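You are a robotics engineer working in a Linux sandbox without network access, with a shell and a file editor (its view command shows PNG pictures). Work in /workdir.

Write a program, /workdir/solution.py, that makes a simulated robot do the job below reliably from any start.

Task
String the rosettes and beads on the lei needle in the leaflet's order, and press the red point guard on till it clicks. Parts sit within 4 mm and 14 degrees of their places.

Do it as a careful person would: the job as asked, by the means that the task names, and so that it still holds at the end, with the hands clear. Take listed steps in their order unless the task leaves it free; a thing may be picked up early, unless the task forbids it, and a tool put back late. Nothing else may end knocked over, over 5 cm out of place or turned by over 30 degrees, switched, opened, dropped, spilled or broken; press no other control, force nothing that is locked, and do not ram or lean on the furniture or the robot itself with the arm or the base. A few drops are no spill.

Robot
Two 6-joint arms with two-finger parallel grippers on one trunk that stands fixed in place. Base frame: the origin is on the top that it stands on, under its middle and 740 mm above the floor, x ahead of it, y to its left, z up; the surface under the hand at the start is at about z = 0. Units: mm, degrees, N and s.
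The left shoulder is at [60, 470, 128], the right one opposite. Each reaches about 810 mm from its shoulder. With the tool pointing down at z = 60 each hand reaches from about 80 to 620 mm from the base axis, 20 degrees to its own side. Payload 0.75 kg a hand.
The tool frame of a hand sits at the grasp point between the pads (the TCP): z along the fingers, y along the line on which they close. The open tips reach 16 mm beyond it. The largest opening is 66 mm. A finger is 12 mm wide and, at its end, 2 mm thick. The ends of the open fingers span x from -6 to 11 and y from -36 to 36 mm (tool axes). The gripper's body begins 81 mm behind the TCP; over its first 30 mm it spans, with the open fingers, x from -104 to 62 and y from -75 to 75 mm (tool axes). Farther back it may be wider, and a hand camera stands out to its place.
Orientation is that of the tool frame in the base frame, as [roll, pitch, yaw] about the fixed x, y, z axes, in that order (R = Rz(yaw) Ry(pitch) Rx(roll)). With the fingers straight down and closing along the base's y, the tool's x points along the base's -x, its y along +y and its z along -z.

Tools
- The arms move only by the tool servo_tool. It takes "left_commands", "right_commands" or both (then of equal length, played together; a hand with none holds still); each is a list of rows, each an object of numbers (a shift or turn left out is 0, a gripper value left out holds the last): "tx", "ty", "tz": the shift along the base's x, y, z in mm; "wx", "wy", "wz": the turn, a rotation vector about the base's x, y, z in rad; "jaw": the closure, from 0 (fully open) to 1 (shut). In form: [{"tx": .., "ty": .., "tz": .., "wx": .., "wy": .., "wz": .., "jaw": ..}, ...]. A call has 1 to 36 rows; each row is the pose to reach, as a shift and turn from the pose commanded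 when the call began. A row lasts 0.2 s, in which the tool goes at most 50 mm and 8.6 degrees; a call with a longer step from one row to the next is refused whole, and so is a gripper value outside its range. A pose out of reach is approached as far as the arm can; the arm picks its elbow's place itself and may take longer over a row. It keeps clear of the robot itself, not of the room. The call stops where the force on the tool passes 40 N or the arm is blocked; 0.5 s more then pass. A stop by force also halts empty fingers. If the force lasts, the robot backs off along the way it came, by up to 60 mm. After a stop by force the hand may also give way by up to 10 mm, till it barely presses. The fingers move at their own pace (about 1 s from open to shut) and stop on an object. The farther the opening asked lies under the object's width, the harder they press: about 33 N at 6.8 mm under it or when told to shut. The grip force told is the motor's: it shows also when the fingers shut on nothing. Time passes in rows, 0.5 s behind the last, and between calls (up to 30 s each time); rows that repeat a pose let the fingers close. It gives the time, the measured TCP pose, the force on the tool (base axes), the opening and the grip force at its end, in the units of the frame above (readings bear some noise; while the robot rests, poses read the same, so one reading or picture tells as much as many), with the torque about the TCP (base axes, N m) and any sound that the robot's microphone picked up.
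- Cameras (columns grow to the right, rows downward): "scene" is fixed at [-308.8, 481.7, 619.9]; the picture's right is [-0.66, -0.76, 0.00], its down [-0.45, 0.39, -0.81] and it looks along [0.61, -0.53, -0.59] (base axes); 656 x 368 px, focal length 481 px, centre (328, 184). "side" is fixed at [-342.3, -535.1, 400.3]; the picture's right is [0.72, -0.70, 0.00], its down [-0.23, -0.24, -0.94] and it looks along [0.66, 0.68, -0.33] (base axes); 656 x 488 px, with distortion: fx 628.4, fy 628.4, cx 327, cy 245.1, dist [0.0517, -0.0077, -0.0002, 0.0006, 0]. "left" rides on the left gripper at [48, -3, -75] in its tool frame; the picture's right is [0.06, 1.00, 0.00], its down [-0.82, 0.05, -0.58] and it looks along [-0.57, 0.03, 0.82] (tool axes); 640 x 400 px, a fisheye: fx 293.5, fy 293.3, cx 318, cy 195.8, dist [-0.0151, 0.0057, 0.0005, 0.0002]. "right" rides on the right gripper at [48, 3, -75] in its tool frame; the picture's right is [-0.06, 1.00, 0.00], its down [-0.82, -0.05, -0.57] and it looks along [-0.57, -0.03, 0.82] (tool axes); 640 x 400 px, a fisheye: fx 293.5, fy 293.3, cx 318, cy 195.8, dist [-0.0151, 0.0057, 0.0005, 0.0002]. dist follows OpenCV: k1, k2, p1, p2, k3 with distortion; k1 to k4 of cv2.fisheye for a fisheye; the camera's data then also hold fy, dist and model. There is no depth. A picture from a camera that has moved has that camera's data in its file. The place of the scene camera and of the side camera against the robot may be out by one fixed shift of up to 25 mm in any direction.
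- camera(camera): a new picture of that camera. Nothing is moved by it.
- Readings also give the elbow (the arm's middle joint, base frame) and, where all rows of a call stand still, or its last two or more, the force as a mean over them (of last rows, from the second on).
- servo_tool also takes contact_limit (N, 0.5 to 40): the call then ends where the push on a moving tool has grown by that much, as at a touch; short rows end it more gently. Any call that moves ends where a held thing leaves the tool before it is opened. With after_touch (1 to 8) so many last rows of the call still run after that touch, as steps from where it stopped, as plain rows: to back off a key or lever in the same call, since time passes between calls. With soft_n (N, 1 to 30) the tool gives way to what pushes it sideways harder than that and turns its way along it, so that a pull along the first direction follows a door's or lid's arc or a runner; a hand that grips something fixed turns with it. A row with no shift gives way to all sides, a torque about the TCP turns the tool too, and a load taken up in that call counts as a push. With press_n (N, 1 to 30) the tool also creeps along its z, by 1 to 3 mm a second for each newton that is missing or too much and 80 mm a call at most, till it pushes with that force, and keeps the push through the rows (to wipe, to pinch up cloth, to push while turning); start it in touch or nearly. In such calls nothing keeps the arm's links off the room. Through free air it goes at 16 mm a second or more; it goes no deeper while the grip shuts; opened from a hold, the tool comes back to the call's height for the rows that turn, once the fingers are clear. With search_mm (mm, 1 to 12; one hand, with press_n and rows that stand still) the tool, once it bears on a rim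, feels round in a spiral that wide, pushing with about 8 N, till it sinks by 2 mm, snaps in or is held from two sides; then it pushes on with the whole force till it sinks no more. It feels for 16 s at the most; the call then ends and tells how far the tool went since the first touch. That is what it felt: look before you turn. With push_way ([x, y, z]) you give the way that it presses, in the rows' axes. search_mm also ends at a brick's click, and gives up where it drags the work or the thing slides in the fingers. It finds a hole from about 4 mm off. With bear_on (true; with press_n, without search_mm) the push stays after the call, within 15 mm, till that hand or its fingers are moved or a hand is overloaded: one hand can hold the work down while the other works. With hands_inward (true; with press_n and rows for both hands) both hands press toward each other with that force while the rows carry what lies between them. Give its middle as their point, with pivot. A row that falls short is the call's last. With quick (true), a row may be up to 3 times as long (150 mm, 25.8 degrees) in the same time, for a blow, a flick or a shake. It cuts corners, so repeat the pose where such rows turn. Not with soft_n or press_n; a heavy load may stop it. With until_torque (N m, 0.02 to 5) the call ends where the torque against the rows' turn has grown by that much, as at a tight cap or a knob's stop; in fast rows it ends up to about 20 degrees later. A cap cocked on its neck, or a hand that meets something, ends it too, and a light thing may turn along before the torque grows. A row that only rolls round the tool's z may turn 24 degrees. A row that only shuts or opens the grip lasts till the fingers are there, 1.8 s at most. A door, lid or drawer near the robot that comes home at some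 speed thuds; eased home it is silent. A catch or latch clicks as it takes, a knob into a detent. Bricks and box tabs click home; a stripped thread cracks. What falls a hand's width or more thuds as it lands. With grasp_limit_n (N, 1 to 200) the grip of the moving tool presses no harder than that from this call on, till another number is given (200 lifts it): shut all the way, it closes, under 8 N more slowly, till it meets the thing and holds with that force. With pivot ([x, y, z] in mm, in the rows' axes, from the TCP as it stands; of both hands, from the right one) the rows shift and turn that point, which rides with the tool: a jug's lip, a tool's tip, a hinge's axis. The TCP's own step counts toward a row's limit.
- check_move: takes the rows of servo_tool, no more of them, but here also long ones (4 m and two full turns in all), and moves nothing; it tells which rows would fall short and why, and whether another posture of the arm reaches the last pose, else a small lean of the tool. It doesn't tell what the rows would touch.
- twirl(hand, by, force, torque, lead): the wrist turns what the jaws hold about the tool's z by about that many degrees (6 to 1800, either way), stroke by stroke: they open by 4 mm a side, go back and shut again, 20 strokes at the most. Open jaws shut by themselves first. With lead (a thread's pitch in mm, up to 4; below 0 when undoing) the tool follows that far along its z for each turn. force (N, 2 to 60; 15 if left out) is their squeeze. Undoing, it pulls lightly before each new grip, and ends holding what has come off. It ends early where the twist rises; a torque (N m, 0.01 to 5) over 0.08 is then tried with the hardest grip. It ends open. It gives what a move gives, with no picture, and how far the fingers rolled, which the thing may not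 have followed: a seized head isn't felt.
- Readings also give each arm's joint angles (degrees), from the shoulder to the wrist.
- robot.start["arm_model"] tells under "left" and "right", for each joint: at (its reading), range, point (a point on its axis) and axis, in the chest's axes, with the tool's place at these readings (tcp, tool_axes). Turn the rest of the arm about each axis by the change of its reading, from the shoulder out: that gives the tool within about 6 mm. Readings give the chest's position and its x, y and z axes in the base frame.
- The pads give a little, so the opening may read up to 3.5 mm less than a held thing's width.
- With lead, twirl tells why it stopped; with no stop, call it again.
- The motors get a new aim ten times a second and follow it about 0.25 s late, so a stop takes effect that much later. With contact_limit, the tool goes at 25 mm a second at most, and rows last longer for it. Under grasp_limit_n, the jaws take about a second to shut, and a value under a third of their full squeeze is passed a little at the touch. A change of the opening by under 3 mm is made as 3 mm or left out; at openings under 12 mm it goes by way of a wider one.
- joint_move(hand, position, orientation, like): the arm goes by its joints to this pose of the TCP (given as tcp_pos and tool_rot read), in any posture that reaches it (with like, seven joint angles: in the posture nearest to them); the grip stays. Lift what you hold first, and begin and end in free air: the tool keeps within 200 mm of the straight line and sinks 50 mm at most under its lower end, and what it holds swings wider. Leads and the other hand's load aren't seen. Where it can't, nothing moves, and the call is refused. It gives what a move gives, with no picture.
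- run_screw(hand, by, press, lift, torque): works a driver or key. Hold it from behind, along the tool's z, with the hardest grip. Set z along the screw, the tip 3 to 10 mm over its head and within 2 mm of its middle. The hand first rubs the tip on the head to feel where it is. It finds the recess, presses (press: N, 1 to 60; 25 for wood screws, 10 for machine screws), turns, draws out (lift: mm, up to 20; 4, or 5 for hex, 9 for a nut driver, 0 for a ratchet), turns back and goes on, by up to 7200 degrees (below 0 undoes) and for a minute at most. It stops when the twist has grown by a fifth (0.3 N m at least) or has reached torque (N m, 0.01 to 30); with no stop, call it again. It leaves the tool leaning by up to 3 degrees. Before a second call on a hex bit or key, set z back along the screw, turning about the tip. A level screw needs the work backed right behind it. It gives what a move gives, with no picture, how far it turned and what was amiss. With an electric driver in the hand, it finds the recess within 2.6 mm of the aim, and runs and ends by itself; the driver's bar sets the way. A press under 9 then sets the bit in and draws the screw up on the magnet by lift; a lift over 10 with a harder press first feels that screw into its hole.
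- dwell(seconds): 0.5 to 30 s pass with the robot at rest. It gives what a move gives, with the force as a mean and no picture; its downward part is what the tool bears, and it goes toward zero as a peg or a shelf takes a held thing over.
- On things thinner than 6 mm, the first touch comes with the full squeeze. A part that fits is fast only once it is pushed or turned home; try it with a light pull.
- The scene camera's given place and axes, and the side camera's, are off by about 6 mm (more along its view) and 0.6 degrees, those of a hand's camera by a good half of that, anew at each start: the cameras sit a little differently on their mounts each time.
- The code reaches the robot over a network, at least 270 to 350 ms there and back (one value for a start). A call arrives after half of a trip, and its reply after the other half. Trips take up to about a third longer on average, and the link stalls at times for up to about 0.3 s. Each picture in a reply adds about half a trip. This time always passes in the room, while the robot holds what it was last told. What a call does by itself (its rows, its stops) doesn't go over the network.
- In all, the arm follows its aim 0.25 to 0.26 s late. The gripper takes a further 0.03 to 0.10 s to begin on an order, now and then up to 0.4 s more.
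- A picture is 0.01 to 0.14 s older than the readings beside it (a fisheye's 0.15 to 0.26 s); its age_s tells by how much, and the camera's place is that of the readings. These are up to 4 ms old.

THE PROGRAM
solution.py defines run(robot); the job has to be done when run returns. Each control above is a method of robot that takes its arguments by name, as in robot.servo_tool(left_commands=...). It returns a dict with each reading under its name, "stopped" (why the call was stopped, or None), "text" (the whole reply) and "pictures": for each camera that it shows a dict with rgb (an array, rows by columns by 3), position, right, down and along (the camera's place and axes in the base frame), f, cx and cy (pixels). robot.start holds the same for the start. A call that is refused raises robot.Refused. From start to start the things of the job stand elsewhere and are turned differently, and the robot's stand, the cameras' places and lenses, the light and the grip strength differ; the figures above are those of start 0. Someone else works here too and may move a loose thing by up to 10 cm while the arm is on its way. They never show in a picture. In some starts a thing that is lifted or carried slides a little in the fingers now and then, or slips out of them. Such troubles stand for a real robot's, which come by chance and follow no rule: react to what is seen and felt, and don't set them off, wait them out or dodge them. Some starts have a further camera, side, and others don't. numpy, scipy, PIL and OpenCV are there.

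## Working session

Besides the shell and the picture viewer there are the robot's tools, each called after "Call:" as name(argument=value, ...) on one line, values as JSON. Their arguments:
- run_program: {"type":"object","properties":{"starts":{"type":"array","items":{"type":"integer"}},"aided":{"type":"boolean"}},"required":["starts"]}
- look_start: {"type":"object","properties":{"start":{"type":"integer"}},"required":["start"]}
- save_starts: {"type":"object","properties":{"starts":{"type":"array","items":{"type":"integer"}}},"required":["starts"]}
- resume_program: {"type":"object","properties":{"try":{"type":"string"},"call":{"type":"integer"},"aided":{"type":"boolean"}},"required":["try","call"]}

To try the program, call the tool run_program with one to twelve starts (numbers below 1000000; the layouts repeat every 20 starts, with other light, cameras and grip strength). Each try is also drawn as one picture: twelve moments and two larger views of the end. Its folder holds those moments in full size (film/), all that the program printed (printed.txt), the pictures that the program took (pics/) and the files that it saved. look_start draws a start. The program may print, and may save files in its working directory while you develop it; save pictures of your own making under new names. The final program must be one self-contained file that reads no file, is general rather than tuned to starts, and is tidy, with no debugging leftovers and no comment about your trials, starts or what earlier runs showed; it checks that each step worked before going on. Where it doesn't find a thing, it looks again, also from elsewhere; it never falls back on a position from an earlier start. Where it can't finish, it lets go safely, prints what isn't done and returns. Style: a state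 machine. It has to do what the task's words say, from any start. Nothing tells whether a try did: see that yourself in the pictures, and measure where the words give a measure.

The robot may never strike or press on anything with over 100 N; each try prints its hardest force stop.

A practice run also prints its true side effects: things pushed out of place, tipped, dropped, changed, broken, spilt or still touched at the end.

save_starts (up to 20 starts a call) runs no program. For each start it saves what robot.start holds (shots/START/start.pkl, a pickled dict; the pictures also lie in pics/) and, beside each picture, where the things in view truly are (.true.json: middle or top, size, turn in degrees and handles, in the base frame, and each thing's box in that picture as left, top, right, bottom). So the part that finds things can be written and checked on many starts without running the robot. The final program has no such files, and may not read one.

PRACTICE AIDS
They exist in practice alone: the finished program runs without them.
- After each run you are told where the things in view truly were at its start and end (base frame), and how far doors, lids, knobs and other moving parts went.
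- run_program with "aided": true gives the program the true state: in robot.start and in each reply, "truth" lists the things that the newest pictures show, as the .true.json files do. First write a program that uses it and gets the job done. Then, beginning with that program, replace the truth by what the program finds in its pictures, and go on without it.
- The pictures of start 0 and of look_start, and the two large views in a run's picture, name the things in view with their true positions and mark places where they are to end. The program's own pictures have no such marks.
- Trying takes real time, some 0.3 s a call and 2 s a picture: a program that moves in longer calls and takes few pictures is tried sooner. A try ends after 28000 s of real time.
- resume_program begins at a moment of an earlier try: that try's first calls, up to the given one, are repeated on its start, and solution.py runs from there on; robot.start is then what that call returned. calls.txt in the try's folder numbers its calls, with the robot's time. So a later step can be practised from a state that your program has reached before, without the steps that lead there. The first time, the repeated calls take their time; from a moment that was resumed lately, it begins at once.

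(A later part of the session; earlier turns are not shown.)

Call:
run_program(starts=[120,121,122,123,124,125,126,127,128,129,130,131], aided=false)

```text
start 120: the program ran to its end; ended at 1328 s after 791 calls; force stops 0; side effects: none; picture: runs/037_start120/film.png
truly, at the start (base frame, mm): large black bead middle [265.0, -276.0, 20.0], turned 78.0 degrees; blue rosette middle [180.0, 335.0, 21.0], turned -90.0 degrees; purple bead middle [137.0, -42.0, 16.0], turned 47.0 degrees; pink rosette middle [180.0, 175.0, 21.0], turned -90.0 degrees; green bead middle [181.0, -295.0, 7.0], turned 61.0 degrees; white rosette middle [180.0, 255.0, 21.0], turned -90.0 degrees; large black bead middle [312.0, -226.0, 20.0], turned -68.0 degrees; pink rosette middle [270.0, 255.0, 21.0], turned -90.0 degrees; purple bead middle [386.0, 50.0, 7.0], turned 171.0 degrees; white rosette middle [270.0, 335.0, 21.0], turned -90.0 degrees; green bead middle [313.0, 82.0, 16.0], turned -11.0 degrees; blue rosette middle [270.0, 175.0, 21.0], turned -90.0 degrees; point guard middle [319.0, 134.0, 16.0], turned 54.0 degrees; needle stand middle [210.0, 50.0, 103.0], turned -90.0 degrees; lei needle board middle [245.0, 50.0, 12.0], turned -90.0 degrees; lei leaflet middle [532.0, 118.0, 133.0], turned -90.0 degrees
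truly, at the end (base frame, mm): large black bead middle [209.0, 51.0, 46.0], turned 68.0 degrees; blue rosette middle [210.0, 51.0, 178.0], turned 180.0 degrees; purple bead middle [210.0, 50.0, 72.0], turned 32.0 degrees; pink rosette middle [210.0, 50.0, 83.0], turned -88.0 degrees; green bead middle [210.0, 50.0, 167.0], turned -110.0 degrees; white rosette middle [210.0, 50.0, 156.0], turned -178.0 degrees; large black bead middle [211.0, 50.0, 119.0], turned -71.0 degrees; pink rosette middle [210.0, 50.0, 134.0], turned 6.0 degrees; purple bead middle [210.0, 50.0, 145.0], turned 160.0 degrees; white rosette middle [210.0, 50.0, 104.0], turned 7.0 degrees; green bead middle [210.0, 51.0, 94.0], turned 71.0 degrees; blue rosette middle [210.0, 50.0, 61.0], turned 5.0 degrees; point guard middle [210.0, 50.0, 198.0], turned 137.0 degrees; teal t-shirt middle [465.0, -506.0, 28.0], its own corners (two of the hem, then the upper outer ends) [[402.0, -488.0, 2.0], [431.0, -575.0, 2.0], [461.0, -602.0, 1.0], [421.0, -424.0, 1.0]], the middle of its top edge [565.0, -527.0, 2.0], 20% lying open; folded teal t-shirt middle [90.0, -675.0, 31.0], turned -89.0 degrees; folded teal t-shirt middle [100.0, -671.0, 10.0], turned -91.0 degrees
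The black bead is on the needle.
The blue rosette is on the needle.
The purple bead is on the needle.
The pink rosette is on the needle.
The green bead is on the needle.
The white rosette is on the needle.
The black bead is on the needle.
The pink rosette is on the needle.
The purple bead is on the needle.
The white rosette is on the needle.
The green bead is on the needle.
The blue rosette is on the needle.
The point guard is on the needle.
The lei is strung and the point guard has clicked on.

start 121: the program ran to its end; ended at 1543 s after 915 calls; force stops 0; side effects: none; picture: runs/037_start121/film.png
truly, at the start (base frame, mm): large black bead middle [260.0, -324.0, 20.0], turned 178.0 degrees; blue rosette middle [230.0, 185.0, 21.0], turned -90.0 degrees; purple bead middle [327.0, -453.0, 7.0], turned 57.0 degrees; pink rosette middle [230.0, 25.0, 21.0], turned -90.0 degrees; green bead middle [204.0, -455.0, 7.0], turned -148.0 degrees; white rosette middle [230.0, 105.0, 21.0], turned -90.0 degrees; large black bead middle [282.0, -401.0, 20.0], turned 93.0 degrees; pink rosette middle [320.0, 105.0, 21.0], turned -90.0 degrees; purple bead middle [394.0, -68.0, 16.0], turned 31.0 degrees; white rosette middle [320.0, 185.0, 21.0], turned -90.0 degrees; green bead middle [339.0, -261.0, 16.0], turned -116.0 degrees; blue rosette middle [320.0, 25.0, 21.0], turned -90.0 degrees; point guard middle [343.0, -98.0, 16.0], turned 85.0 degrees; needle stand middle [260.0, -100.0, 103.0], turned -90.0 degrees; lei needle board middle [295.0, -100.0, 12.0], turned -90.0 degrees; lei leaflet middle [557.0, -145.0, 133.0], turned -93.0 degrees
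truly, at the end (base frame, mm): large black bead middle [261.0, -100.0, 46.0], turned -58.0 degrees; blue rosette middle [260.0, -99.0, 61.0], turned -5.0 degrees; purple bead middle [260.0, -99.0, 72.0], turned 75.0 degrees; pink rosette middle [260.0, -100.0, 134.0], turned -93.0 degrees; green bead middle [260.0, -100.0, 167.0], turned 71.0 degrees; white rosette middle [260.0, -100.0, 156.0], turned 107.0 degrees; large black bead middle [260.0, -100.0, 119.0], turned 90.0 degrees; pink rosette middle [260.0, -99.0, 83.0], turned -4.0 degrees; purple bead middle [260.0, -100.0, 145.0], turned 42.0 degrees; white rosette middle [261.0, -100.0, 104.0], turned -13.0 degrees; green bead middle [260.0, -99.0, 94.0], turned -109.0 degrees; blue rosette middle [260.0, -100.0, 178.0], turned -3.0 degrees; point guard middle [260.0, -100.0, 198.0], turned 110.0 degrees; teal t-shirt middle [515.0, -656.0, 28.0], its own corners (two of the hem, then the upper outer ends) [[452.0, -638.0, 2.0], [481.0, -725.0, 2.0], [511.0, -752.0, 1.0], [471.0, -574.0, 1.0]], the middle of its top edge [615.0, -677.0, 2.0], 20% lying open
The black bead is on the needle.
The blue rosette is on the needle.
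Setback: the fingers met something beside the purple bead.
The purple bead is on the needle.
The pink rosette is on the needle.
The green bead is on the needle.
The white rosette is on the needle.
The black bead is on the needle.
The pink rosette is on the needle.
The purple bead is on the needle.
Setback: the white rosette cannot be held upright over the needle.
The white rosette is on the needle.
The green bead is on the needle.
The blue rosette is on the needle.
The point guard is on the needle.
The lei is strung and the point guard has clicked on.

start 122: the program ran to its end; ended at 1449 s after 848 calls; force stops 0; side effects: none; picture: runs/037_start122/film.png
truly, at the start (base frame, mm): large black bead middle [125.0, -100.0, 20.0], turned 176.0 degrees; blue rosette middle [180.0, 285.0, 21.0], turned -90.0 degrees; purple bead middle [119.0, -171.0, 16.0], turned -127.0 degrees; pink rosette middle [180.0, 125.0, 21.0], turned -90.0 degrees; green bead middle [138.0, -265.0, 16.0], turned 48.0 degrees; white rosette middle [180.0, 205.0, 21.0], turned -90.0 degrees; large black bead middle [303.0, -313.0, 20.0], turned 49.0 degrees; pink rosette middle [270.0, 205.0, 21.0], turned -90.0 degrees; purple bead middle [287.0, -148.0, 16.0], turned 96.0 degrees; white rosette middle [270.0, 285.0, 21.0], turned -90.0 degrees; green bead middle [372.0, -94.0, 16.0], turned -106.0 degrees; blue rosette middle [270.0, 125.0, 21.0], turned -90.0 degrees; point guard middle [338.0, -46.0, 16.0], turned 77.0 degrees; lei leaflet middle [512.0, 97.0, 133.0], turned -94.0 degrees; lei needle board middle [245.0, 0.0, 12.0], turned -90.0 degrees; needle stand middle [210.0, 0.0, 103.0], turned -90.0 degrees
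truly, at the end (base frame, mm): large black bead middle [210.0, 0.0, 46.0], turned 74.0 degrees; blue rosette middle [210.0, 0.0, 178.0], turned 179.0 degrees; purple bead middle [209.0, 1.0, 145.0], turned -115.0 degrees; pink rosette middle [209.0, 0.0, 83.0], turned -90.0 degrees; green bead middle [209.0, 1.0, 94.0], turned 111.0 degrees; white rosette middle [210.0, 1.0, 156.0], turned 180.0 degrees; large black bead middle [211.0, 0.0, 119.0], turned -22.0 degrees; pink rosette middle [210.0, 1.0, 134.0], turned 3.0 degrees; purple bead middle [209.0, 1.0, 72.0], turned 0.0 degrees; white rosette middle [210.0, 1.0, 104.0], turned 7.0 degrees; green bead middle [210.0, 1.0, 167.0], turned -94.0 degrees; blue rosette middle [210.0, 0.0, 61.0], turned 3.0 degrees; point guard middle [210.0, 1.0, 198.0], turned 134.0 degrees; teal t-shirt middle [465.0, -556.0, 28.0], its own corners (two of the hem, then the upper outer ends) [[402.0, -538.0, 2.0], [431.0, -625.0, 2.0], [461.0, -652.0, 1.0], [421.0, -474.0, 1.0]], the middle of its top edge [565.0, -577.0, 2.0], 20% lying open; folded teal t-shirt middle [90.0, -725.0, 31.0], turned -89.0 degrees
The black bead is on the needle.
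The blue rosette is on the needle.
The purple bead is on the needle.
The pink rosette is on the needle.
The green bead is on the needle.
The white rosette is on the needle.
The black bead is on the needle.
The pink rosette is on the needle.
The purple bead is on the needle.
The white rosette is on the needle.
The green bead is on the needle.
The blue rosette is on the needle.
The point guard is on the needle.
The lei is strung and the point guard has clicked on.

start 123: the program ran to its end; ended at 1504 s after 964 calls; force stops 0; side effects: none; picture: runs/037_start123/film.png
truly, at the start (base frame, mm): large black bead middle [196.0, -35.0, 20.0], turned -171.0 degrees; blue rosette middle [180.0, 335.0, 21.0], turned -90.0 degrees; purple bead middle [291.0, -185.0, 16.0], turned -131.0 degrees; pink rosette middle [180.0, 175.0, 21.0], turned -90.0 degrees; green bead middle [116.0, -227.0, 16.0], turned -31.0 degrees; white rosette middle [180.0, 255.0, 21.0], turned -90.0 degrees; large black bead middle [349.0, -244.0, 20.0], turned 166.0 degrees; pink rosette middle [270.0, 255.0, 21.0], turned -90.0 degrees; purple bead middle [290.0, -43.0, 16.0], turned -67.0 degrees; white rosette middle [270.0, 335.0, 21.0], turned -90.0 degrees; green bead middle [389.0, 49.0, 7.0], turned 14.0 degrees; blue rosette middle [270.0, 175.0, 21.0], turned -90.0 degrees; point guard middle [274.0, -108.0, 16.0], turned 125.0 degrees; lei leaflet middle [519.0, 52.0, 133.0], turned -90.0 degrees; lei needle board middle [245.0, 50.0, 12.0], turned -90.0 degrees; needle stand middle [210.0, 50.0, 103.0], turned -90.0 degrees
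truly, at the end (base frame, mm): large black bead middle [210.0, 50.0, 119.0], turned -84.0 degrees; blue rosette middle [210.0, 50.0, 178.0], turned -178.0 degrees; purple bead middle [209.0, 50.0, 72.0], turned -131.0 degrees; pink rosette middle [210.0, 50.0, 83.0], turned -84.0 degrees; green bead middle [209.0, 50.0, 94.0], turned 83.0 degrees; white rosette middle [210.0, 51.0, 156.0], turned -170.0 degrees; large black bead middle [209.0, 50.0, 46.0], turned -168.0 degrees; pink rosette middle [210.0, 50.0, 134.0], turned 3.0 degrees; purple bead middle [210.0, 50.0, 145.0], turned -66.0 degrees; white rosette middle [210.0, 50.0, 104.0], turned -5.0 degrees; green bead middle [210.0, 50.0, 167.0], turned 2.0 degrees; blue rosette middle [210.0, 50.0, 61.0], turned 8.0 degrees; point guard middle [210.0, 50.0, 198.0], turned -119.0 degrees; teal t-shirt middle [465.0, -506.0, 28.0], its own corners (two of the hem, then the upper outer ends) [[402.0, -488.0, 2.0], [431.0, -575.0, 2.0], [461.0, -602.0, 1.0], [421.0, -424.0, 1.0]], the middle of its top edge [565.0, -527.0, 2.0], 20% lying open; folded teal t-shirt middle [90.0, -675.0, 31.0], turned -89.0 degrees; folded teal t-shirt middle [100.0, -671.0, 10.0], turned -91.0 degrees
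The black bead is on the needle.
The blue rosette is on the needle.
The purple bead is on the needle.
The pink rosette is on the needle.
The green bead is on the needle.
Setback: the white rosette does not go over the needle's point.
The white rosette is on the needle.
Setback: the black bead is no longer where it was.
The black bead is on the needle.
The pink rosette is on the needle.
The purple bead is on the needle.
Setback: the white rosette does not go over the needle's point.
The white rosette is on the needle.
The green bead is on the needle.
The blue rosette is on the needle.
The point guard is on the needle.
The lei is strung and the point guard has clicked on.

start 124: the program ran to its end; ended at 1689 s after 1006 calls; force stops 0; side effects: none; picture: runs/037_start124/film.png
truly, at the start (base frame, mm): large black bead middle [72.0, -231.0, 11.0], turned 55.0 degrees; blue rosette middle [180.0, 235.0, 21.0], turned -90.0 degrees; purple bead middle [296.0, -290.0, 16.0], turned 99.0 degrees; pink rosette middle [180.0, 75.0, 21.0], turned -90.0 degrees; green bead middle [102.0, -334.0, 7.0], turned 91.0 degrees; white rosette middle [180.0, 155.0, 21.0], turned -90.0 degrees; large black bead middle [117.0, -117.0, 20.0], turned 29.0 degrees; pink rosette middle [270.0, 155.0, 21.0], turned -90.0 degrees; purple bead middle [356.0, -267.0, 16.0], turned 179.0 degrees; white rosette middle [270.0, 235.0, 21.0], turned -90.0 degrees; green bead middle [326.0, -39.0, 16.0], turned 101.0 degrees; blue rosette middle [270.0, 75.0, 21.0], turned -90.0 degrees; point guard middle [311.0, -97.0, 16.0], turned 152.0 degrees; lei leaflet middle [498.0, -85.0, 133.0], turned -91.0 degrees; lei needle board middle [245.0, -50.0, 12.0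], turned -90.0 degrees; needle stand middle [210.0, -50.0, 103.0], turned -90.0 degrees
truly, at the end (base frame, mm): large black bead middle [208.0, -48.0, 119.0], turned 78.0 degrees; blue rosette middle [209.0, -49.0, 178.0], turned 17.0 degrees; purple bead middle [208.0, -49.0, 145.0], turned 84.0 degrees; pink rosette middle [209.0, -48.0, 83.0], turned 174.0 degrees; green bead middle [209.0, -49.0, 167.0], turned -172.0 degrees; white rosette middle [208.0, -48.0, 156.0], turned 178.0 degrees; large black bead middle [209.0, -48.0, 46.0], turned 30.0 degrees; pink rosette middle [209.0, -48.0, 134.0], turned -91.0 degrees; purple bead middle [209.0, -48.0, 72.0], turned -112.0 degrees; white rosette middle [209.0, -48.0, 104.0], turned -89.0 degrees; green bead middle [209.0, -48.0, 94.0], turned 39.0 degrees; blue rosette middle [209.0, -48.0, 61.0], turned -92.0 degrees; point guard middle [209.0, -49.0, 198.0], turned -140.0 degrees; teal t-shirt middle [465.0, -606.0, 28.0], its own corners (two of the hem, then the upper outer ends) [[402.0, -588.0, 2.0], [431.0, -675.0, 2.0], [461.0, -702.0, 1.0], [421.0, -524.0, 1.0]], the middle of its top edge [565.0, -627.0, 2.0], 20% lying open
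The black bead is on the needle.
The blue rosette is on the needle.
The purple bead is on the needle.
The pink rosette is on the needle.
The green bead is on the needle.
The white rosette is on the needle.
The black bead is on the needle.
The pink rosette is on the needle.
Setback: the right arm was stopped in row 23 (right hand): the held thing left the tool; the commanded pose is now the measured one.
The purple bead has slipped out of the fingers.
The purple bead is on the needle.
The white rosette is on the needle.
Setback: the right arm was stopped in row 22 (right hand): the held thing left the tool; the commanded pose is now the measured one.
The green bead has slipped out of the fingers.
The green bead is on the needle.
Setback: the left arm was stopped in row 8 (left hand): the held thing left the tool; the commanded pose is now the measured one.
The blue rosette has slipped out of the fingers.
The blue rosette is on the needle.
Setback: the point guard is no longer where it was.
Setback: the right arm was stopped in row 13 (right hand): the held thing left the tool; the commanded pose is now the measured one.
The point guard has slipped out of the fingers.
The point guard is on the needle.
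The lei is strung and the point guard has clicked on.

start 125: the program ran to its end; ended at 1976 s after 1007 calls; force stops 0; side effects: none; picture: runs/037_start125/film.png
truly, at the start (base frame, mm): large black bead middle [284.0, -320.0, 20.0], turned -108.0 degrees; blue rosette middle [180.0, 285.0, 21.0], turned -90.0 degrees; purple bead middle [84.0, 131.0, 7.0], turned 125.0 degrees; pink rosette middle [180.0, 125.0, 21.0], turned -90.0 degrees; green bead middle [154.0, -317.0, 16.0], turned -97.0 degrees; white rosette middle [180.0, 205.0, 21.0], turned -90.0 degrees; large black bead middle [334.0, -273.0, 20.0], turned 25.0 degrees; pink rosette middle [270.0, 205.0, 21.0], turned -90.0 degrees; purple bead middle [368.0, -163.0, 16.0], turned -47.0 degrees; white rosette middle [270.0, 285.0, 21.0], turned -90.0 degrees; green bead middle [345.0, 48.0, 16.0], turned -77.0 degrees; blue rosette middle [270.0, 125.0, 21.0], turned -90.0 degrees; point guard middle [291.0, 38.0, 16.0], turned 32.0 degrees; lei leaflet middle [508.0, -83.0, 133.0], turned -93.0 degrees; lei needle board middle [245.0, 0.0, 12.0], turned -90.0 degrees; needle stand middle [210.0, 0.0, 103.0], turned -90.0 degrees
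truly, at the end (base frame, mm): large black bead middle [209.0, 1.0, 46.0], turned 172.0 degrees; blue rosette middle [178.0, 286.0, 21.0], turned -90.0 degrees; purple bead middle [208.0, 1.0, 145.0], turned 116.0 degrees; pink rosette middle [209.0, 1.0, 83.0], turned -82.0 degrees; green bead middle [150.0, -403.0, 7.0], turned 116.0 degrees; white rosette middle [208.0, 2.0, 156.0], turned -180.0 degrees; large black bead middle [208.0, 2.0, 119.0], turned -26.0 degrees; pink rosette middle [209.0, 0.0, 134.0], turned 5.0 degrees; purple bead middle [209.0, 1.0, 72.0], turned 14.0 degrees; white rosette middle [209.0, 0.0, 104.0], turned 6.0 degrees; green bead middle [209.0, 0.0, 94.0], turned -18.0 degrees; blue rosette middle [208.0, 1.0, 61.0], turned 8.0 degrees; point guard middle [289.0, 40.0, 16.0], turned 118.0 degrees; teal t-shirt middle [465.0, -556.0, 28.0], its own corners (two of the hem, then the upper outer ends) [[402.0, -538.0, 2.0], [431.0, -625.0, 2.0], [461.0, -652.0, 1.0], [421.0, -474.0, 1.0]], the middle of its top edge [565.0, -577.0, 2.0], 20% lying open; folded teal t-shirt middle [90.0, -725.0, 31.0], turned -89.0 degrees; folded teal t-shirt middle [100.0, -721.0, 10.0], turned -91.0 degrees
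The black bead is on the needle.
The blue rosette is on the needle.
The purple bead is on the needle.
The pink rosette is on the needle.
The green bead is on the needle.
The white rosette is on the needle.
The black bead is on the needle.
The pink rosette is on the needle.
The purple bead is on the needle.
The white rosette is on the needle.
Setback: the right arm was stopped in row 4 (right hand): the held thing left the tool; the commanded pose is now the measured one.
The green bead has slipped out of the fingers.
Setback: no hand can get at the green bead.
Setback: no hand can get at the green bead.
Setback: no hand can get at the green bead.
Setback: no hand can get at the green bead.
Setback: no hand can get at the green bead.
Setback: no hand can get at the green bead.
Setback: no hand can get at the green bead.
Setback: no hand can get at the green bead.
Setback: no hand can get at the green bead.
Setback: no hand can get at the green bead.
Setback: no hand can get at the green bead.
Setback: no hand can get at the green bead.
Not done: stringing the green bead, stringing the blue rosette, stringing the point guard, pressing the point guard home.

start 126: the program ran to its end; ended at 1392 s after 851 calls; force stops 0; side effects: none; picture: runs/037_start126/film.png
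truly, at the start (base frame, mm): large black bead middle [283.0, -262.0, 20.0], turned -97.0 degrees; blue rosette middle [180.0, 335.0, 21.0], turned -90.0 degrees; purple bead middle [136.0, -76.0, 16.0], turned -66.0 degrees; pink rosette middle [180.0, 175.0, 21.0], turned -90.0 degrees; green bead middle [76.0, -238.0, 7.0], turned -2.0 degrees; white rosette middle [180.0, 255.0, 21.0], turned -90.0 degrees; large black bead middle [232.0, -144.0, 20.0], turned 170.0 degrees; pink rosette middle [270.0, 255.0, 21.0], turned -90.0 degrees; purple bead middle [363.0, 107.0, 16.0], turned 43.0 degrees; white rosette middle [270.0, 335.0, 21.0], turned -90.0 degrees; green bead middle [366.0, -55.0, 16.0], turned 82.0 degrees; blue rosette middle [270.0, 175.0, 21.0], turned -90.0 degrees; point guard middle [242.0, -98.0, 16.0], turned 107.0 degrees; lei leaflet middle [524.0, 101.0, 133.0], turned -89.0 degrees; lei needle board middle [245.0, 50.0, 12.0], turned -90.0 degrees; needle stand middle [210.0, 50.0, 103.0], turned -90.0 degrees
truly, at the end (base frame, mm): large black bead middle [210.0, 51.0, 46.0], turned -79.0 degrees; blue rosette middle [209.0, 50.0, 178.0], turned -180.0 degrees; purple bead middle [209.0, 50.0, 145.0], turned -85.0 degrees; pink rosette middle [210.0, 50.0, 83.0], turned -89.0 degrees; green bead middle [210.0, 50.0, 167.0], turned -78.0 degrees; white rosette middle [210.0, 50.0, 156.0], turned -179.0 degrees; large black bead middle [209.0, 51.0, 119.0], turned -105.0 degrees; pink rosette middle [210.0, 50.0, 134.0], turned 0.0 degrees; purple bead middle [210.0, 50.0, 72.0], turned 101.0 degrees; white rosette middle [209.0, 50.0, 104.0], turned 15.0 degrees; green bead middle [209.0, 50.0, 94.0], turned 104.0 degrees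; blue rosette middle [210.0, 51.0, 61.0], turned 11.0 degrees; point guard middle [210.0, 50.0, 198.0], turned -88.0 degrees; teal t-shirt middle [465.0, -506.0, 28.0], its own corners (two of the hem, then the upper outer ends) [[402.0, -488.0, 2.0], [431.0, -575.0, 2.0], [461.0, -602.0, 1.0], [421.0, -424.0, 1.0]], the middle of its top edge [565.0, -527.0, 2.0], 20% lying open; folded teal t-shirt middle [90.0, -675.0, 31.0], turned -89.0 degrees; folded teal t-shirt middle [100.0, -671.0, 10.0], turned -91.0 degrees
The black bead is on the needle.
The blue rosette is on the needle.
The purple bead is on the needle.
The pink rosette is on the needle.
The green bead is on the needle.
The white rosette is on the needle.
The black bead is on the needle.
The pink rosette is on the needle.
The purple bead is on the needle.
The white rosette is on the needle.
The green bead is on the needle.
The blue rosette is on the needle.
The point guard is on the needle.
The lei is strung and the point guard has clicked on.

start 127: the program ran to its end; ended at 1724 s after 834 calls; force stops 0; side effects: strung nut1 on the floor; picture: runs/037_start127/film.png
truly, at the start (base frame, mm): large black bead middle [124.0, -216.0, 11.0], turned 55.0 degrees; blue rosette middle [230.0, 235.0, 21.0], turned -90.0 degrees; purple bead middle [180.0, 111.0, 16.0], turned -137.0 degrees; pink rosette middle [230.0, 75.0, 21.0], turned -90.0 degrees; green bead middle [149.0, -369.0, 9.0], turned -163.0 degrees; white rosette middle [230.0, 155.0, 21.0], turned -90.0 degrees; large black bead middle [110.0, -59.0, 11.0], turned 124.0 degrees; pink rosette middle [320.0, 155.0, 21.0], turned -90.0 degrees; purple bead middle [379.0, -160.0, 16.0], turned 103.0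 degrees; white rosette middle [320.0, 235.0, 21.0], turned -90.0 degrees; green bead middle [373.0, 38.0, 16.0], turned 145.0 degrees; blue rosette middle [320.0, 75.0, 21.0], turned -90.0 degrees; point guard middle [334.0, -214.0, 16.0], turned 140.0 degrees; lei leaflet middle [556.0, 25.0, 133.0], turned -95.0 degrees; needle stand middle [260.0, -50.0, 103.0], turned -90.0 degrees; lei needle board middle [295.0, -50.0, 12.0], turned -90.0 degrees
truly, at the end (base frame, mm): large black bead middle [-1028.0, 931.0, -727.0], turned -11.0 degrees; blue rosette middle [259.0, -49.0, 61.0], turned -96.0 degrees; purple bead middle [259.0, -49.0, 72.0], turned 129.0 degrees; pink rosette middle [259.0, -49.0, 83.0], turned 174.0 degrees; green bead middle [149.0, -369.0, 9.0], turned -163.0 degrees; white rosette middle [229.0, 156.0, 21.0], turned -90.0 degrees; large black bead middle [260.0, -48.0, 46.0], turned 92.0 degrees; pink rosette middle [319.0, 156.0, 21.0], turned -90.0 degrees; purple bead middle [379.0, -159.0, 16.0], turned 104.0 degrees; white rosette middle [260.0, -50.0, 105.0], turned -95.0 degrees; green bead middle [259.0, -49.0, 94.0], turned 130.0 degrees; blue rosette middle [319.0, 76.0, 21.0], turned -90.0 degrees; point guard middle [334.0, -213.0, 16.0], turned 140.0 degrees; teal t-shirt middle [515.0, -606.0, 28.0], its own corners (two of the hem, then the upper outer ends) [[452.0, -588.0, 2.0], [481.0, -675.0, 2.0], [511.0, -702.0, 1.0], [471.0, -524.0, 1.0]], the middle of its top edge [615.0, -627.0, 2.0], 20% lying open; folded teal t-shirt middle [140.0, -775.0, 31.0], turned -89.0 degrees
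Setback: the right arm was stopped in row 25 (right hand): the held thing left the tool; the commanded pose is now the measured one.
The black bead has slipped out of the fingers.
The black bead is on the needle.
The blue rosette is on the needle.
The purple bead is on the needle.
The pink rosette is on the needle.
The green bead is on the needle.
The white rosette is on the needle.
Setback: the black bead is not in sight.
Setback: the black bead is not in sight.
Setback: the black bead is not in sight.
Setback: the black bead is not in sight.
Setback: no hand can get at the black bead.
Setback: no hand can get at the black bead.
Setback: the black bead is no longer where it was.
Setback: no hand can get at the black bead.
Setback: the black bead is not in sight.
Setback: no hand can get at the black bead.
Setback: no hand can get at the black bead.
Setback: the black bead is not in sight.
Setback: no hand can get at the black bead.
Not done: stringing the black bead, stringing the pink rosette, stringing the purple bead, stringing the white rosette, stringing the green bead, stringing the blue rosette, stringing the point guard, pressing the point guard home.

start 128: the program ran to its end; ended at 1340 s after 802 calls; force stops 0; side effects: none; picture: runs/037_start128/film.png
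truly, at the start (base frame, mm): large black bead middle [204.0, -164.0, 20.0], turned -95.0 degrees; blue rosette middle [230.0, 235.0, 21.0], turned -90.0 degrees; purple bead middle [154.0, -65.0, 9.0], turned 91.0 degrees; pink rosette middle [230.0, 75.0, 21.0], turned -90.0 degrees; green bead middle [265.0, -295.0, 16.0], turned -77.0 degrees; white rosette middle [230.0, 155.0, 21.0], turned -90.0 degrees; large black bead middle [146.0, -159.0, 11.0], turned -13.0 degrees; pink rosette middle [320.0, 155.0, 21.0], turned -90.0 degrees; purple bead middle [353.0, -110.0, 16.0], turned -26.0 degrees; white rosette middle [320.0, 235.0, 21.0], turned -90.0 degrees; green bead middle [378.0, 23.0, 16.0], turned 128.0 degrees; blue rosette middle [320.0, 75.0, 21.0], turned -90.0 degrees; point guard middle [328.0, -250.0, 16.0], turned -88.0 degrees; needle stand middle [260.0, -50.0, 103.0], turned -90.0 degrees; lei needle board middle [295.0, -50.0, 12.0], turned -90.0 degrees; lei leaflet middle [573.0, 6.0, 133.0], turned -90.0 degrees
truly, at the end (base frame, mm): large black bead middle [259.0, -50.0, 46.0], turned 6.0 degrees; blue rosette middle [259.0, -49.0, 61.0], turned -95.0 degrees; purple bead middle [259.0, -49.0, 145.0], turned 28.0 degrees; pink rosette middle [259.0, -50.0, 83.0], turned 176.0 degrees; green bead middle [259.0, -50.0, 94.0], turned -101.0 degrees; white rosette middle [259.0, -49.0, 156.0], turned -92.0 degrees; large black bead middle [259.0, -49.0, 119.0], turned 90.0 degrees; pink rosette middle [258.0, -49.0, 134.0], turned -92.0 degrees; purple bead middle [259.0, -50.0, 72.0], turned -38.0 degrees; white rosette middle [259.0, -49.0, 104.0], turned -93.0 degrees; green bead middle [259.0, -49.0, 167.0], turned 111.0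 degrees; blue rosette middle [259.0, -49.0, 178.0], turned -88.0 degrees; point guard middle [259.0, -49.0, 198.0], turned -66.0 degrees; teal t-shirt middle [515.0, -606.0, 28.0], its own corners (two of the hem, then the upper outer ends) [[452.0, -588.0, 2.0], [481.0, -675.0, 2.0], [511.0, -702.0, 1.0], [471.0, -524.0, 1.0]], the middle of its top edge [615.0, -627.0, 2.0], 20% lying open; folded teal t-shirt middle [140.0, -775.0, 31.0], turned -89.0 degrees; folded teal t-shirt middle [150.0, -771.0, 10.0], turned -91.0 degrees
The black bead is on the needle.
The blue rosette is on the needle.
The purple bead is on the needle.
The pink rosette is on the needle.
The green bead is on the needle.
The white rosette is on the needle.
The black bead is on the needle.
The pink rosette is on the needle.
The purple bead is on the needle.
The white rosette is on the needle.
The green bead is on the needle.
The blue rosette is on the needle.
The point guard is on the needle.
The lei is strung and the point guard has clicked on.

start 129: the program ran to its end; ended at 1531 s after 899 calls; force stops 0; side effects: none; picture: runs/037_start129/film.png
truly, at the start (base frame, mm): large black bead middle [124.0, -108.0, 20.0], turned 38.0 degrees; blue rosette middle [180.0, 335.0, 21.0], turned -90.0 degrees; purple bead middle [171.0, -44.0, 16.0], turned -105.0 degrees; pink rosette middle [180.0, 175.0, 21.0], turned -90.0 degrees; green bead middle [127.0, -251.0, 16.0], turned 120.0 degrees; white rosette middle [180.0, 255.0, 21.0], turned -90.0 degrees; large black bead middle [228.0, -268.0, 20.0], turned -40.0 degrees; pink rosette middle [270.0, 255.0, 21.0], turned -90.0 degrees; purple bead middle [353.0, 64.0, 16.0], turned 119.0 degrees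; white rosette middle [270.0, 335.0, 21.0], turned -90.0 degrees; green bead middle [291.0, 58.0, 16.0], turned -80.0 degrees; blue rosette middle [270.0, 175.0, 21.0], turned -90.0 degrees; point guard middle [389.0, -106.0, 7.0], turned -40.0 degrees; lei leaflet middle [524.0, 40.0, 133.0], turned -90.0 degrees; lei needle board middle [245.0, 50.0, 12.0], turned -90.0 degrees; needle stand middle [210.0, 50.0, 103.0], turned -90.0 degrees
truly, at the end (base frame, mm): large black bead middle [210.0, 50.0, 119.0], turned 1.0 degrees; blue rosette middle [210.0, 50.0, 61.0], turned -172.0 degrees; purple bead middle [210.0, 50.0, 145.0], turned -107.0 degrees; pink rosette middle [210.0, 50.0, 83.0], turned -89.0 degrees; green bead middle [210.0, 51.0, 94.0], turned -106.0 degrees; white rosette middle [210.0, 49.0, 156.0], turned -180.0 degrees; large black bead middle [209.0, 50.0, 46.0], turned 147.0 degrees; pink rosette middle [210.0, 50.0, 134.0], turned 5.0 degrees; purple bead middle [210.0, 50.0, 72.0], turned 180.0 degrees; white rosette middle [210.0, 50.0, 104.0], turned 7.0 degrees; green bead middle [210.0, 50.0, 167.0], turned 27.0 degrees; blue rosette middle [210.0, 50.0, 178.0], turned 117.0 degrees; point guard middle [210.0, 50.0, 198.0], turned -72.0 degrees; teal t-shirt middle [465.0, -506.0, 28.0], its own corners (two of the hem, then the upper outer ends) [[402.0, -488.0, 2.0], [431.0, -575.0, 2.0], [461.0, -602.0, 1.0], [421.0, -424.0, 1.0]], the middle of its top edge [565.0, -527.0, 2.0], 20% lying open; folded teal t-shirt middle [90.0, -675.0, 31.0], turned -89.0 degrees; folded teal t-shirt middle [100.0, -671.0, 10.0], turned -91.0 degrees
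Setback: the black bead has moved.
Setback: the black bead is no longer where it was.
The black bead is on the needle.
Setback: the left arm was stopped in row 7 (left hand): the held thing left the tool; the commanded pose is now the measured one.
The blue rosette has slipped out of the fingers.
The blue rosette is on the needle.
The purple bead is on the needle.
The pink rosette is on the needle.
The green bead is on the needle.
The white rosette is on the needle.
The black bead is on the needle.
The pink rosette is on the needle.
The purple bead is on the needle.
The white rosette is on the needle.
The green bead is on the needle.
The blue rosette is on the needle.
The point guard is on the needle.
The lei is strung and the point guard has clicked on.

start 130: the program ran to its end; ended at 1364 s after 838 calls; force stops 0; side effects: none; picture: runs/037_start130/film.png
truly, at the start (base frame, mm): large black bead middle [279.0, -36.0, 20.0], turned -148.0 degrees; blue rosette middle [280.0, 335.0, 21.0], turned -90.0 degrees; purple bead middle [323.0, -83.0, 16.0], turned -19.0 degrees; pink rosette middle [280.0, 175.0, 21.0], turned -90.0 degrees; green bead middle [267.0, -301.0, 7.0], turned -38.0 degrees; white rosette middle [280.0, 255.0, 21.0], turned -90.0 degrees; large black bead middle [445.0, -190.0, 20.0], turned 97.0 degrees; pink rosette middle [370.0, 255.0, 21.0], turned -90.0 degrees; purple bead middle [380.0, -71.0, 16.0], turned -13.0 degrees; white rosette middle [370.0, 335.0, 21.0], turned -90.0 degrees; green bead middle [412.0, 72.0, 16.0], turned 146.0 degrees; blue rosette middle [370.0, 175.0, 21.0], turned -90.0 degrees; point guard middle [418.0, -9.0, 16.0], turned -104.0 degrees; needle stand middle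 [310.0, 50.0, 103.0], turned -90.0 degrees; lei needle board middle [345.0, 50.0, 12.0], turned -90.0 degrees; lei leaflet middle [618.0, 20.0, 133.0], turned -94.0 degrees
truly, at the end (base frame, mm): large black bead middle [309.0, 50.0, 119.0], turned 131.0 degrees; blue rosette middle [309.0, 51.0, 61.0], turned -7.0 degrees; purple bead middle [308.0, 50.0, 72.0], turned -64.0 degrees; pink rosette middle [308.0, 50.0, 83.0], turned -94.0 degrees; green bead middle [309.0, 51.0, 167.0], turned 86.0 degrees; white rosette middle [309.0, 51.0, 156.0], turned -1.0 degrees; large black bead middle [309.0, 51.0, 46.0], turned 122.0 degrees; pink rosette middle [309.0, 50.0, 134.0], turned -4.0 degrees; purple bead middle [309.0, 50.0, 145.0], turned -4.0 degrees; white rosette middle [309.0, 50.0, 104.0], turned -4.0 degrees; green bead middle [309.0, 50.0, 94.0], turned -118.0 degrees; blue rosette middle [309.0, 51.0, 178.0], turned -90.0 degrees; point guard middle [309.0, 51.0, 198.0], turned -136.0 degrees; folded teal t-shirt middle [190.0, -675.0, 31.0], turned -89.0 degrees; folded teal t-shirt middle [200.0, -671.0, 10.0], turned -91.0 degrees; teal t-shirt middle [565.0, -506.0, 28.0], its own corners (two of the hem, then the upper outer ends) [[502.0, -488.0, 2.0], [531.0, -575.0, 2.0], [561.0, -602.0, 1.0], [521.0, -424.0, 1.0]], the middle of its top edge [665.0, -527.0, 2.0], 20% lying open
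The black bead is on the needle.
The blue rosette is on the needle.
The purple bead is on the needle.
The pink rosette is on the needle.
The green bead is on the needle.
The white rosette is on the needle.
The black bead is on the needle.
The pink rosette is on the needle.
The purple bead is on the needle.
The white rosette is on the needle.
The green bead is on the needle.
The blue rosette is on the needle.
The point guard is on the needle.
The lei is strung and the point guard has clicked on.

start 131: the program ran to its end; ended at 1632 s after 943 calls; force stops 0; side effects: none; picture: runs/037_start131/film.png
truly, at the start (base frame, mm): large black bead middle [148.0, -156.0, 20.0], turned -72.0 degrees; blue rosette middle [180.0, 285.0, 21.0], turned -90.0 degrees; purple bead middle [197.0, -89.0, 16.0], turned -26.0 degrees; pink rosette middle [180.0, 125.0, 21.0], turned -90.0 degrees; green bead middle [208.0, -301.0, 16.0], turned 178.0 degrees; white rosette middle [180.0, 205.0, 21.0], turned -90.0 degrees; large black bead middle [252.0, -343.0, 11.0], turned -26.0 degrees; pink rosette middle [270.0, 205.0, 21.0], turned -90.0 degrees; purple bead middle [325.0, 100.0, 16.0], turned -42.0 degrees; white rosette middle [270.0, 285.0, 21.0], turned -90.0 degrees; green bead middle [328.0, -194.0, 16.0], turned -78.0 degrees; blue rosette middle [270.0, 125.0, 21.0], turned -90.0 degrees; point guard middle [333.0, -33.0, 16.0], turned -177.0 degrees; lei leaflet middle [507.0, 68.0, 133.0], turned -91.0 degrees; lei needle board middle [245.0, 0.0, 12.0], turned -90.0 degrees; needle stand middle [210.0, 0.0, 103.0], turned -90.0 degrees
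truly, at the end (base frame, mm): large black bead middle [210.0, 1.0, 46.0], turned -74.0 degrees; blue rosette middle [210.0, 0.0, 178.0], turned -179.0 degrees; purple bead middle [210.0, 1.0, 145.0], turned -23.0 degrees; pink rosette middle [210.0, 0.0, 83.0], turned -83.0 degrees; green bead middle [210.0, 0.0, 94.0], turned 59.0 degrees; white rosette middle [210.0, 0.0, 104.0], turned -177.0 degrees; large black bead middle [209.0, 0.0, 119.0], turned 86.0 degrees; pink rosette middle [210.0, 0.0, 134.0], turned 3.0 degrees; purple bead middle [210.0, 0.0, 72.0], turned 31.0 degrees; white rosette middle [210.0, 0.0, 156.0], turned 50.0 degrees; green bead middle [210.0, 0.0, 167.0], turned -32.0 degrees; blue rosette middle [210.0, 1.0, 61.0], turned 9.0 degrees; point guard middle [210.0, 0.0, 198.0], turned 144.0 degrees; teal t-shirt middle [465.0, -556.0, 28.0], its own corners (two of the hem, then the upper outer ends) [[402.0, -538.0, 2.0], [431.0, -625.0, 2.0], [461.0, -652.0, 1.0], [421.0, -474.0, 1.0]], the middle of its top edge [565.0, -577.0, 2.0], 20% lying open; folded teal t-shirt middle [90.0, -725.0, 31.0], turned -89.0 degrees
The black bead is on the needle.
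The blue rosette is on the needle.
The purple bead is on the needle.
The pink rosette is on the needle.
The green bead is on the needle.
Setback: the left arm was stopped in row 7 (left hand): the held thing left the tool; the commanded pose is now the measured one.
The white rosette has slipped out of the fingers.
The white rosette is on the needle.
The black bead is on the needle.
The pink rosette is on the needle.
The purple bead is on the needle.
Setback: the left arm was stopped in row 19 (left hand): the held thing left the tool; the commanded pose is now the measured one.
The white rosette has slipped out of the fingers.
The white rosette is on the needle.
The green bead is on the needle.
The blue rosette is on the needle.
Setback: the right arm was stopped in row 4 (right hand): the held thing left the tool; the commanded pose is now the measured one.
The point guard has slipped out of the fingers.
Setback: the point guard is no longer where it was.
The point guard is on the needle.
The lei is strung and the point guard has clicked on.
```

```bash
cd /workdir && ls runs/037_start127 runs/037_start127/film | head -40; ls runs/037_start127/pics | wc -l; sed -n '70,125p' runs/037_start127/calls.txt | tr '\n' ';'; echo; ls runs/037_start127/pics | sed -n '60,100p' | tr '\n' ' '
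```

```text
runs/037_start127:
calls.txt
film
film.png
pics
printed.txt
solution.py

runs/037_start127/film:
00_0s.png
01_56s.png
02_110s.png
03_179s.png
04_283s.png
05_400s.png
06_610s.png
07_793s.png
08_983s.png
09_1216s.png
10_1428s.png
11_1724s.png
556
70 146.2 s camera;71 148.1 s servo_tool;72 148.4 s camera;73 157.9 s servo_tool;74 159.6 s servo_tool;75 165.5 s servo_tool;76 169.2 s servo_tool;77 169.6 s camera;78 171.6 s servo_tool;79 172.0 s camera;80 176.2 s servo_tool;81 176.6 s check_move;82 178.5 s servo_tool;83 178.9 s camera;84 180.2 s servo_tool;85 181.3 s servo_tool;86 182.3 s servo_tool;87 183.4 s servo_tool;88 184.5 s servo_tool;89 185.5 s servo_tool;90 186.6 s servo_tool;91 187.7 s servo_tool;92 188.7 s servo_tool;93 189.8 s servo_tool;94 192.5 s servo_tool;95 193.5 s servo_tool;96 195.2 s servo_tool;97 201.2 s servo_tool;98 207.3 s servo_tool;99 209.4 s servo_tool;100 211.0 s servo_tool;101 216.0 s servo_tool;102 216.4 s camera;103 218.5 s servo_tool;104 219.0 s camera;105 224.2 s servo_tool;106 224.5 s check_move;107 226.2 s servo_tool;108 226.6 s camera;109 228.0 s servo_tool;110 229.0 s servo_tool;111 230.1 s servo_tool;112 231.2 s servo_tool;113 232.2 s servo_tool;114 233.3 s servo_tool;115 234.3 s servo_tool;116 235.4 s servo_tool;117 236.5 s servo_tool;118 237.7 s servo_tool;119 240.3 s servo_tool;120 241.4 s servo_tool;121 243.1 s servo_tool;122 244.1 s servo_tool;123 250.1 s servo_tool;124 250.5 s camera;125 254.0 s servo_tool;
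072_left.png 075_left.json 075_left.png 077_left.json 077_left.png 079_left.json 079_left.png 081_left.json 081_left.png 084_left.json 084_left.png 086_left.json 086_left.png 088_left.json 088_left.png 091_left.json 091_left.png 098_right.json 098_right.png 100_right.json 100_right.png 105_right.json 105_right.png 127_right.json 127_right.png 129_right.json 129_right.png 133_right.json 133_right.png 151_right.json 151_right.png 154_right.json 154_right.png 173_right.json 173_right.png 180_right.json 180_right.png 183_left.json 183_left.png 186_left.json 186_left.png 
```

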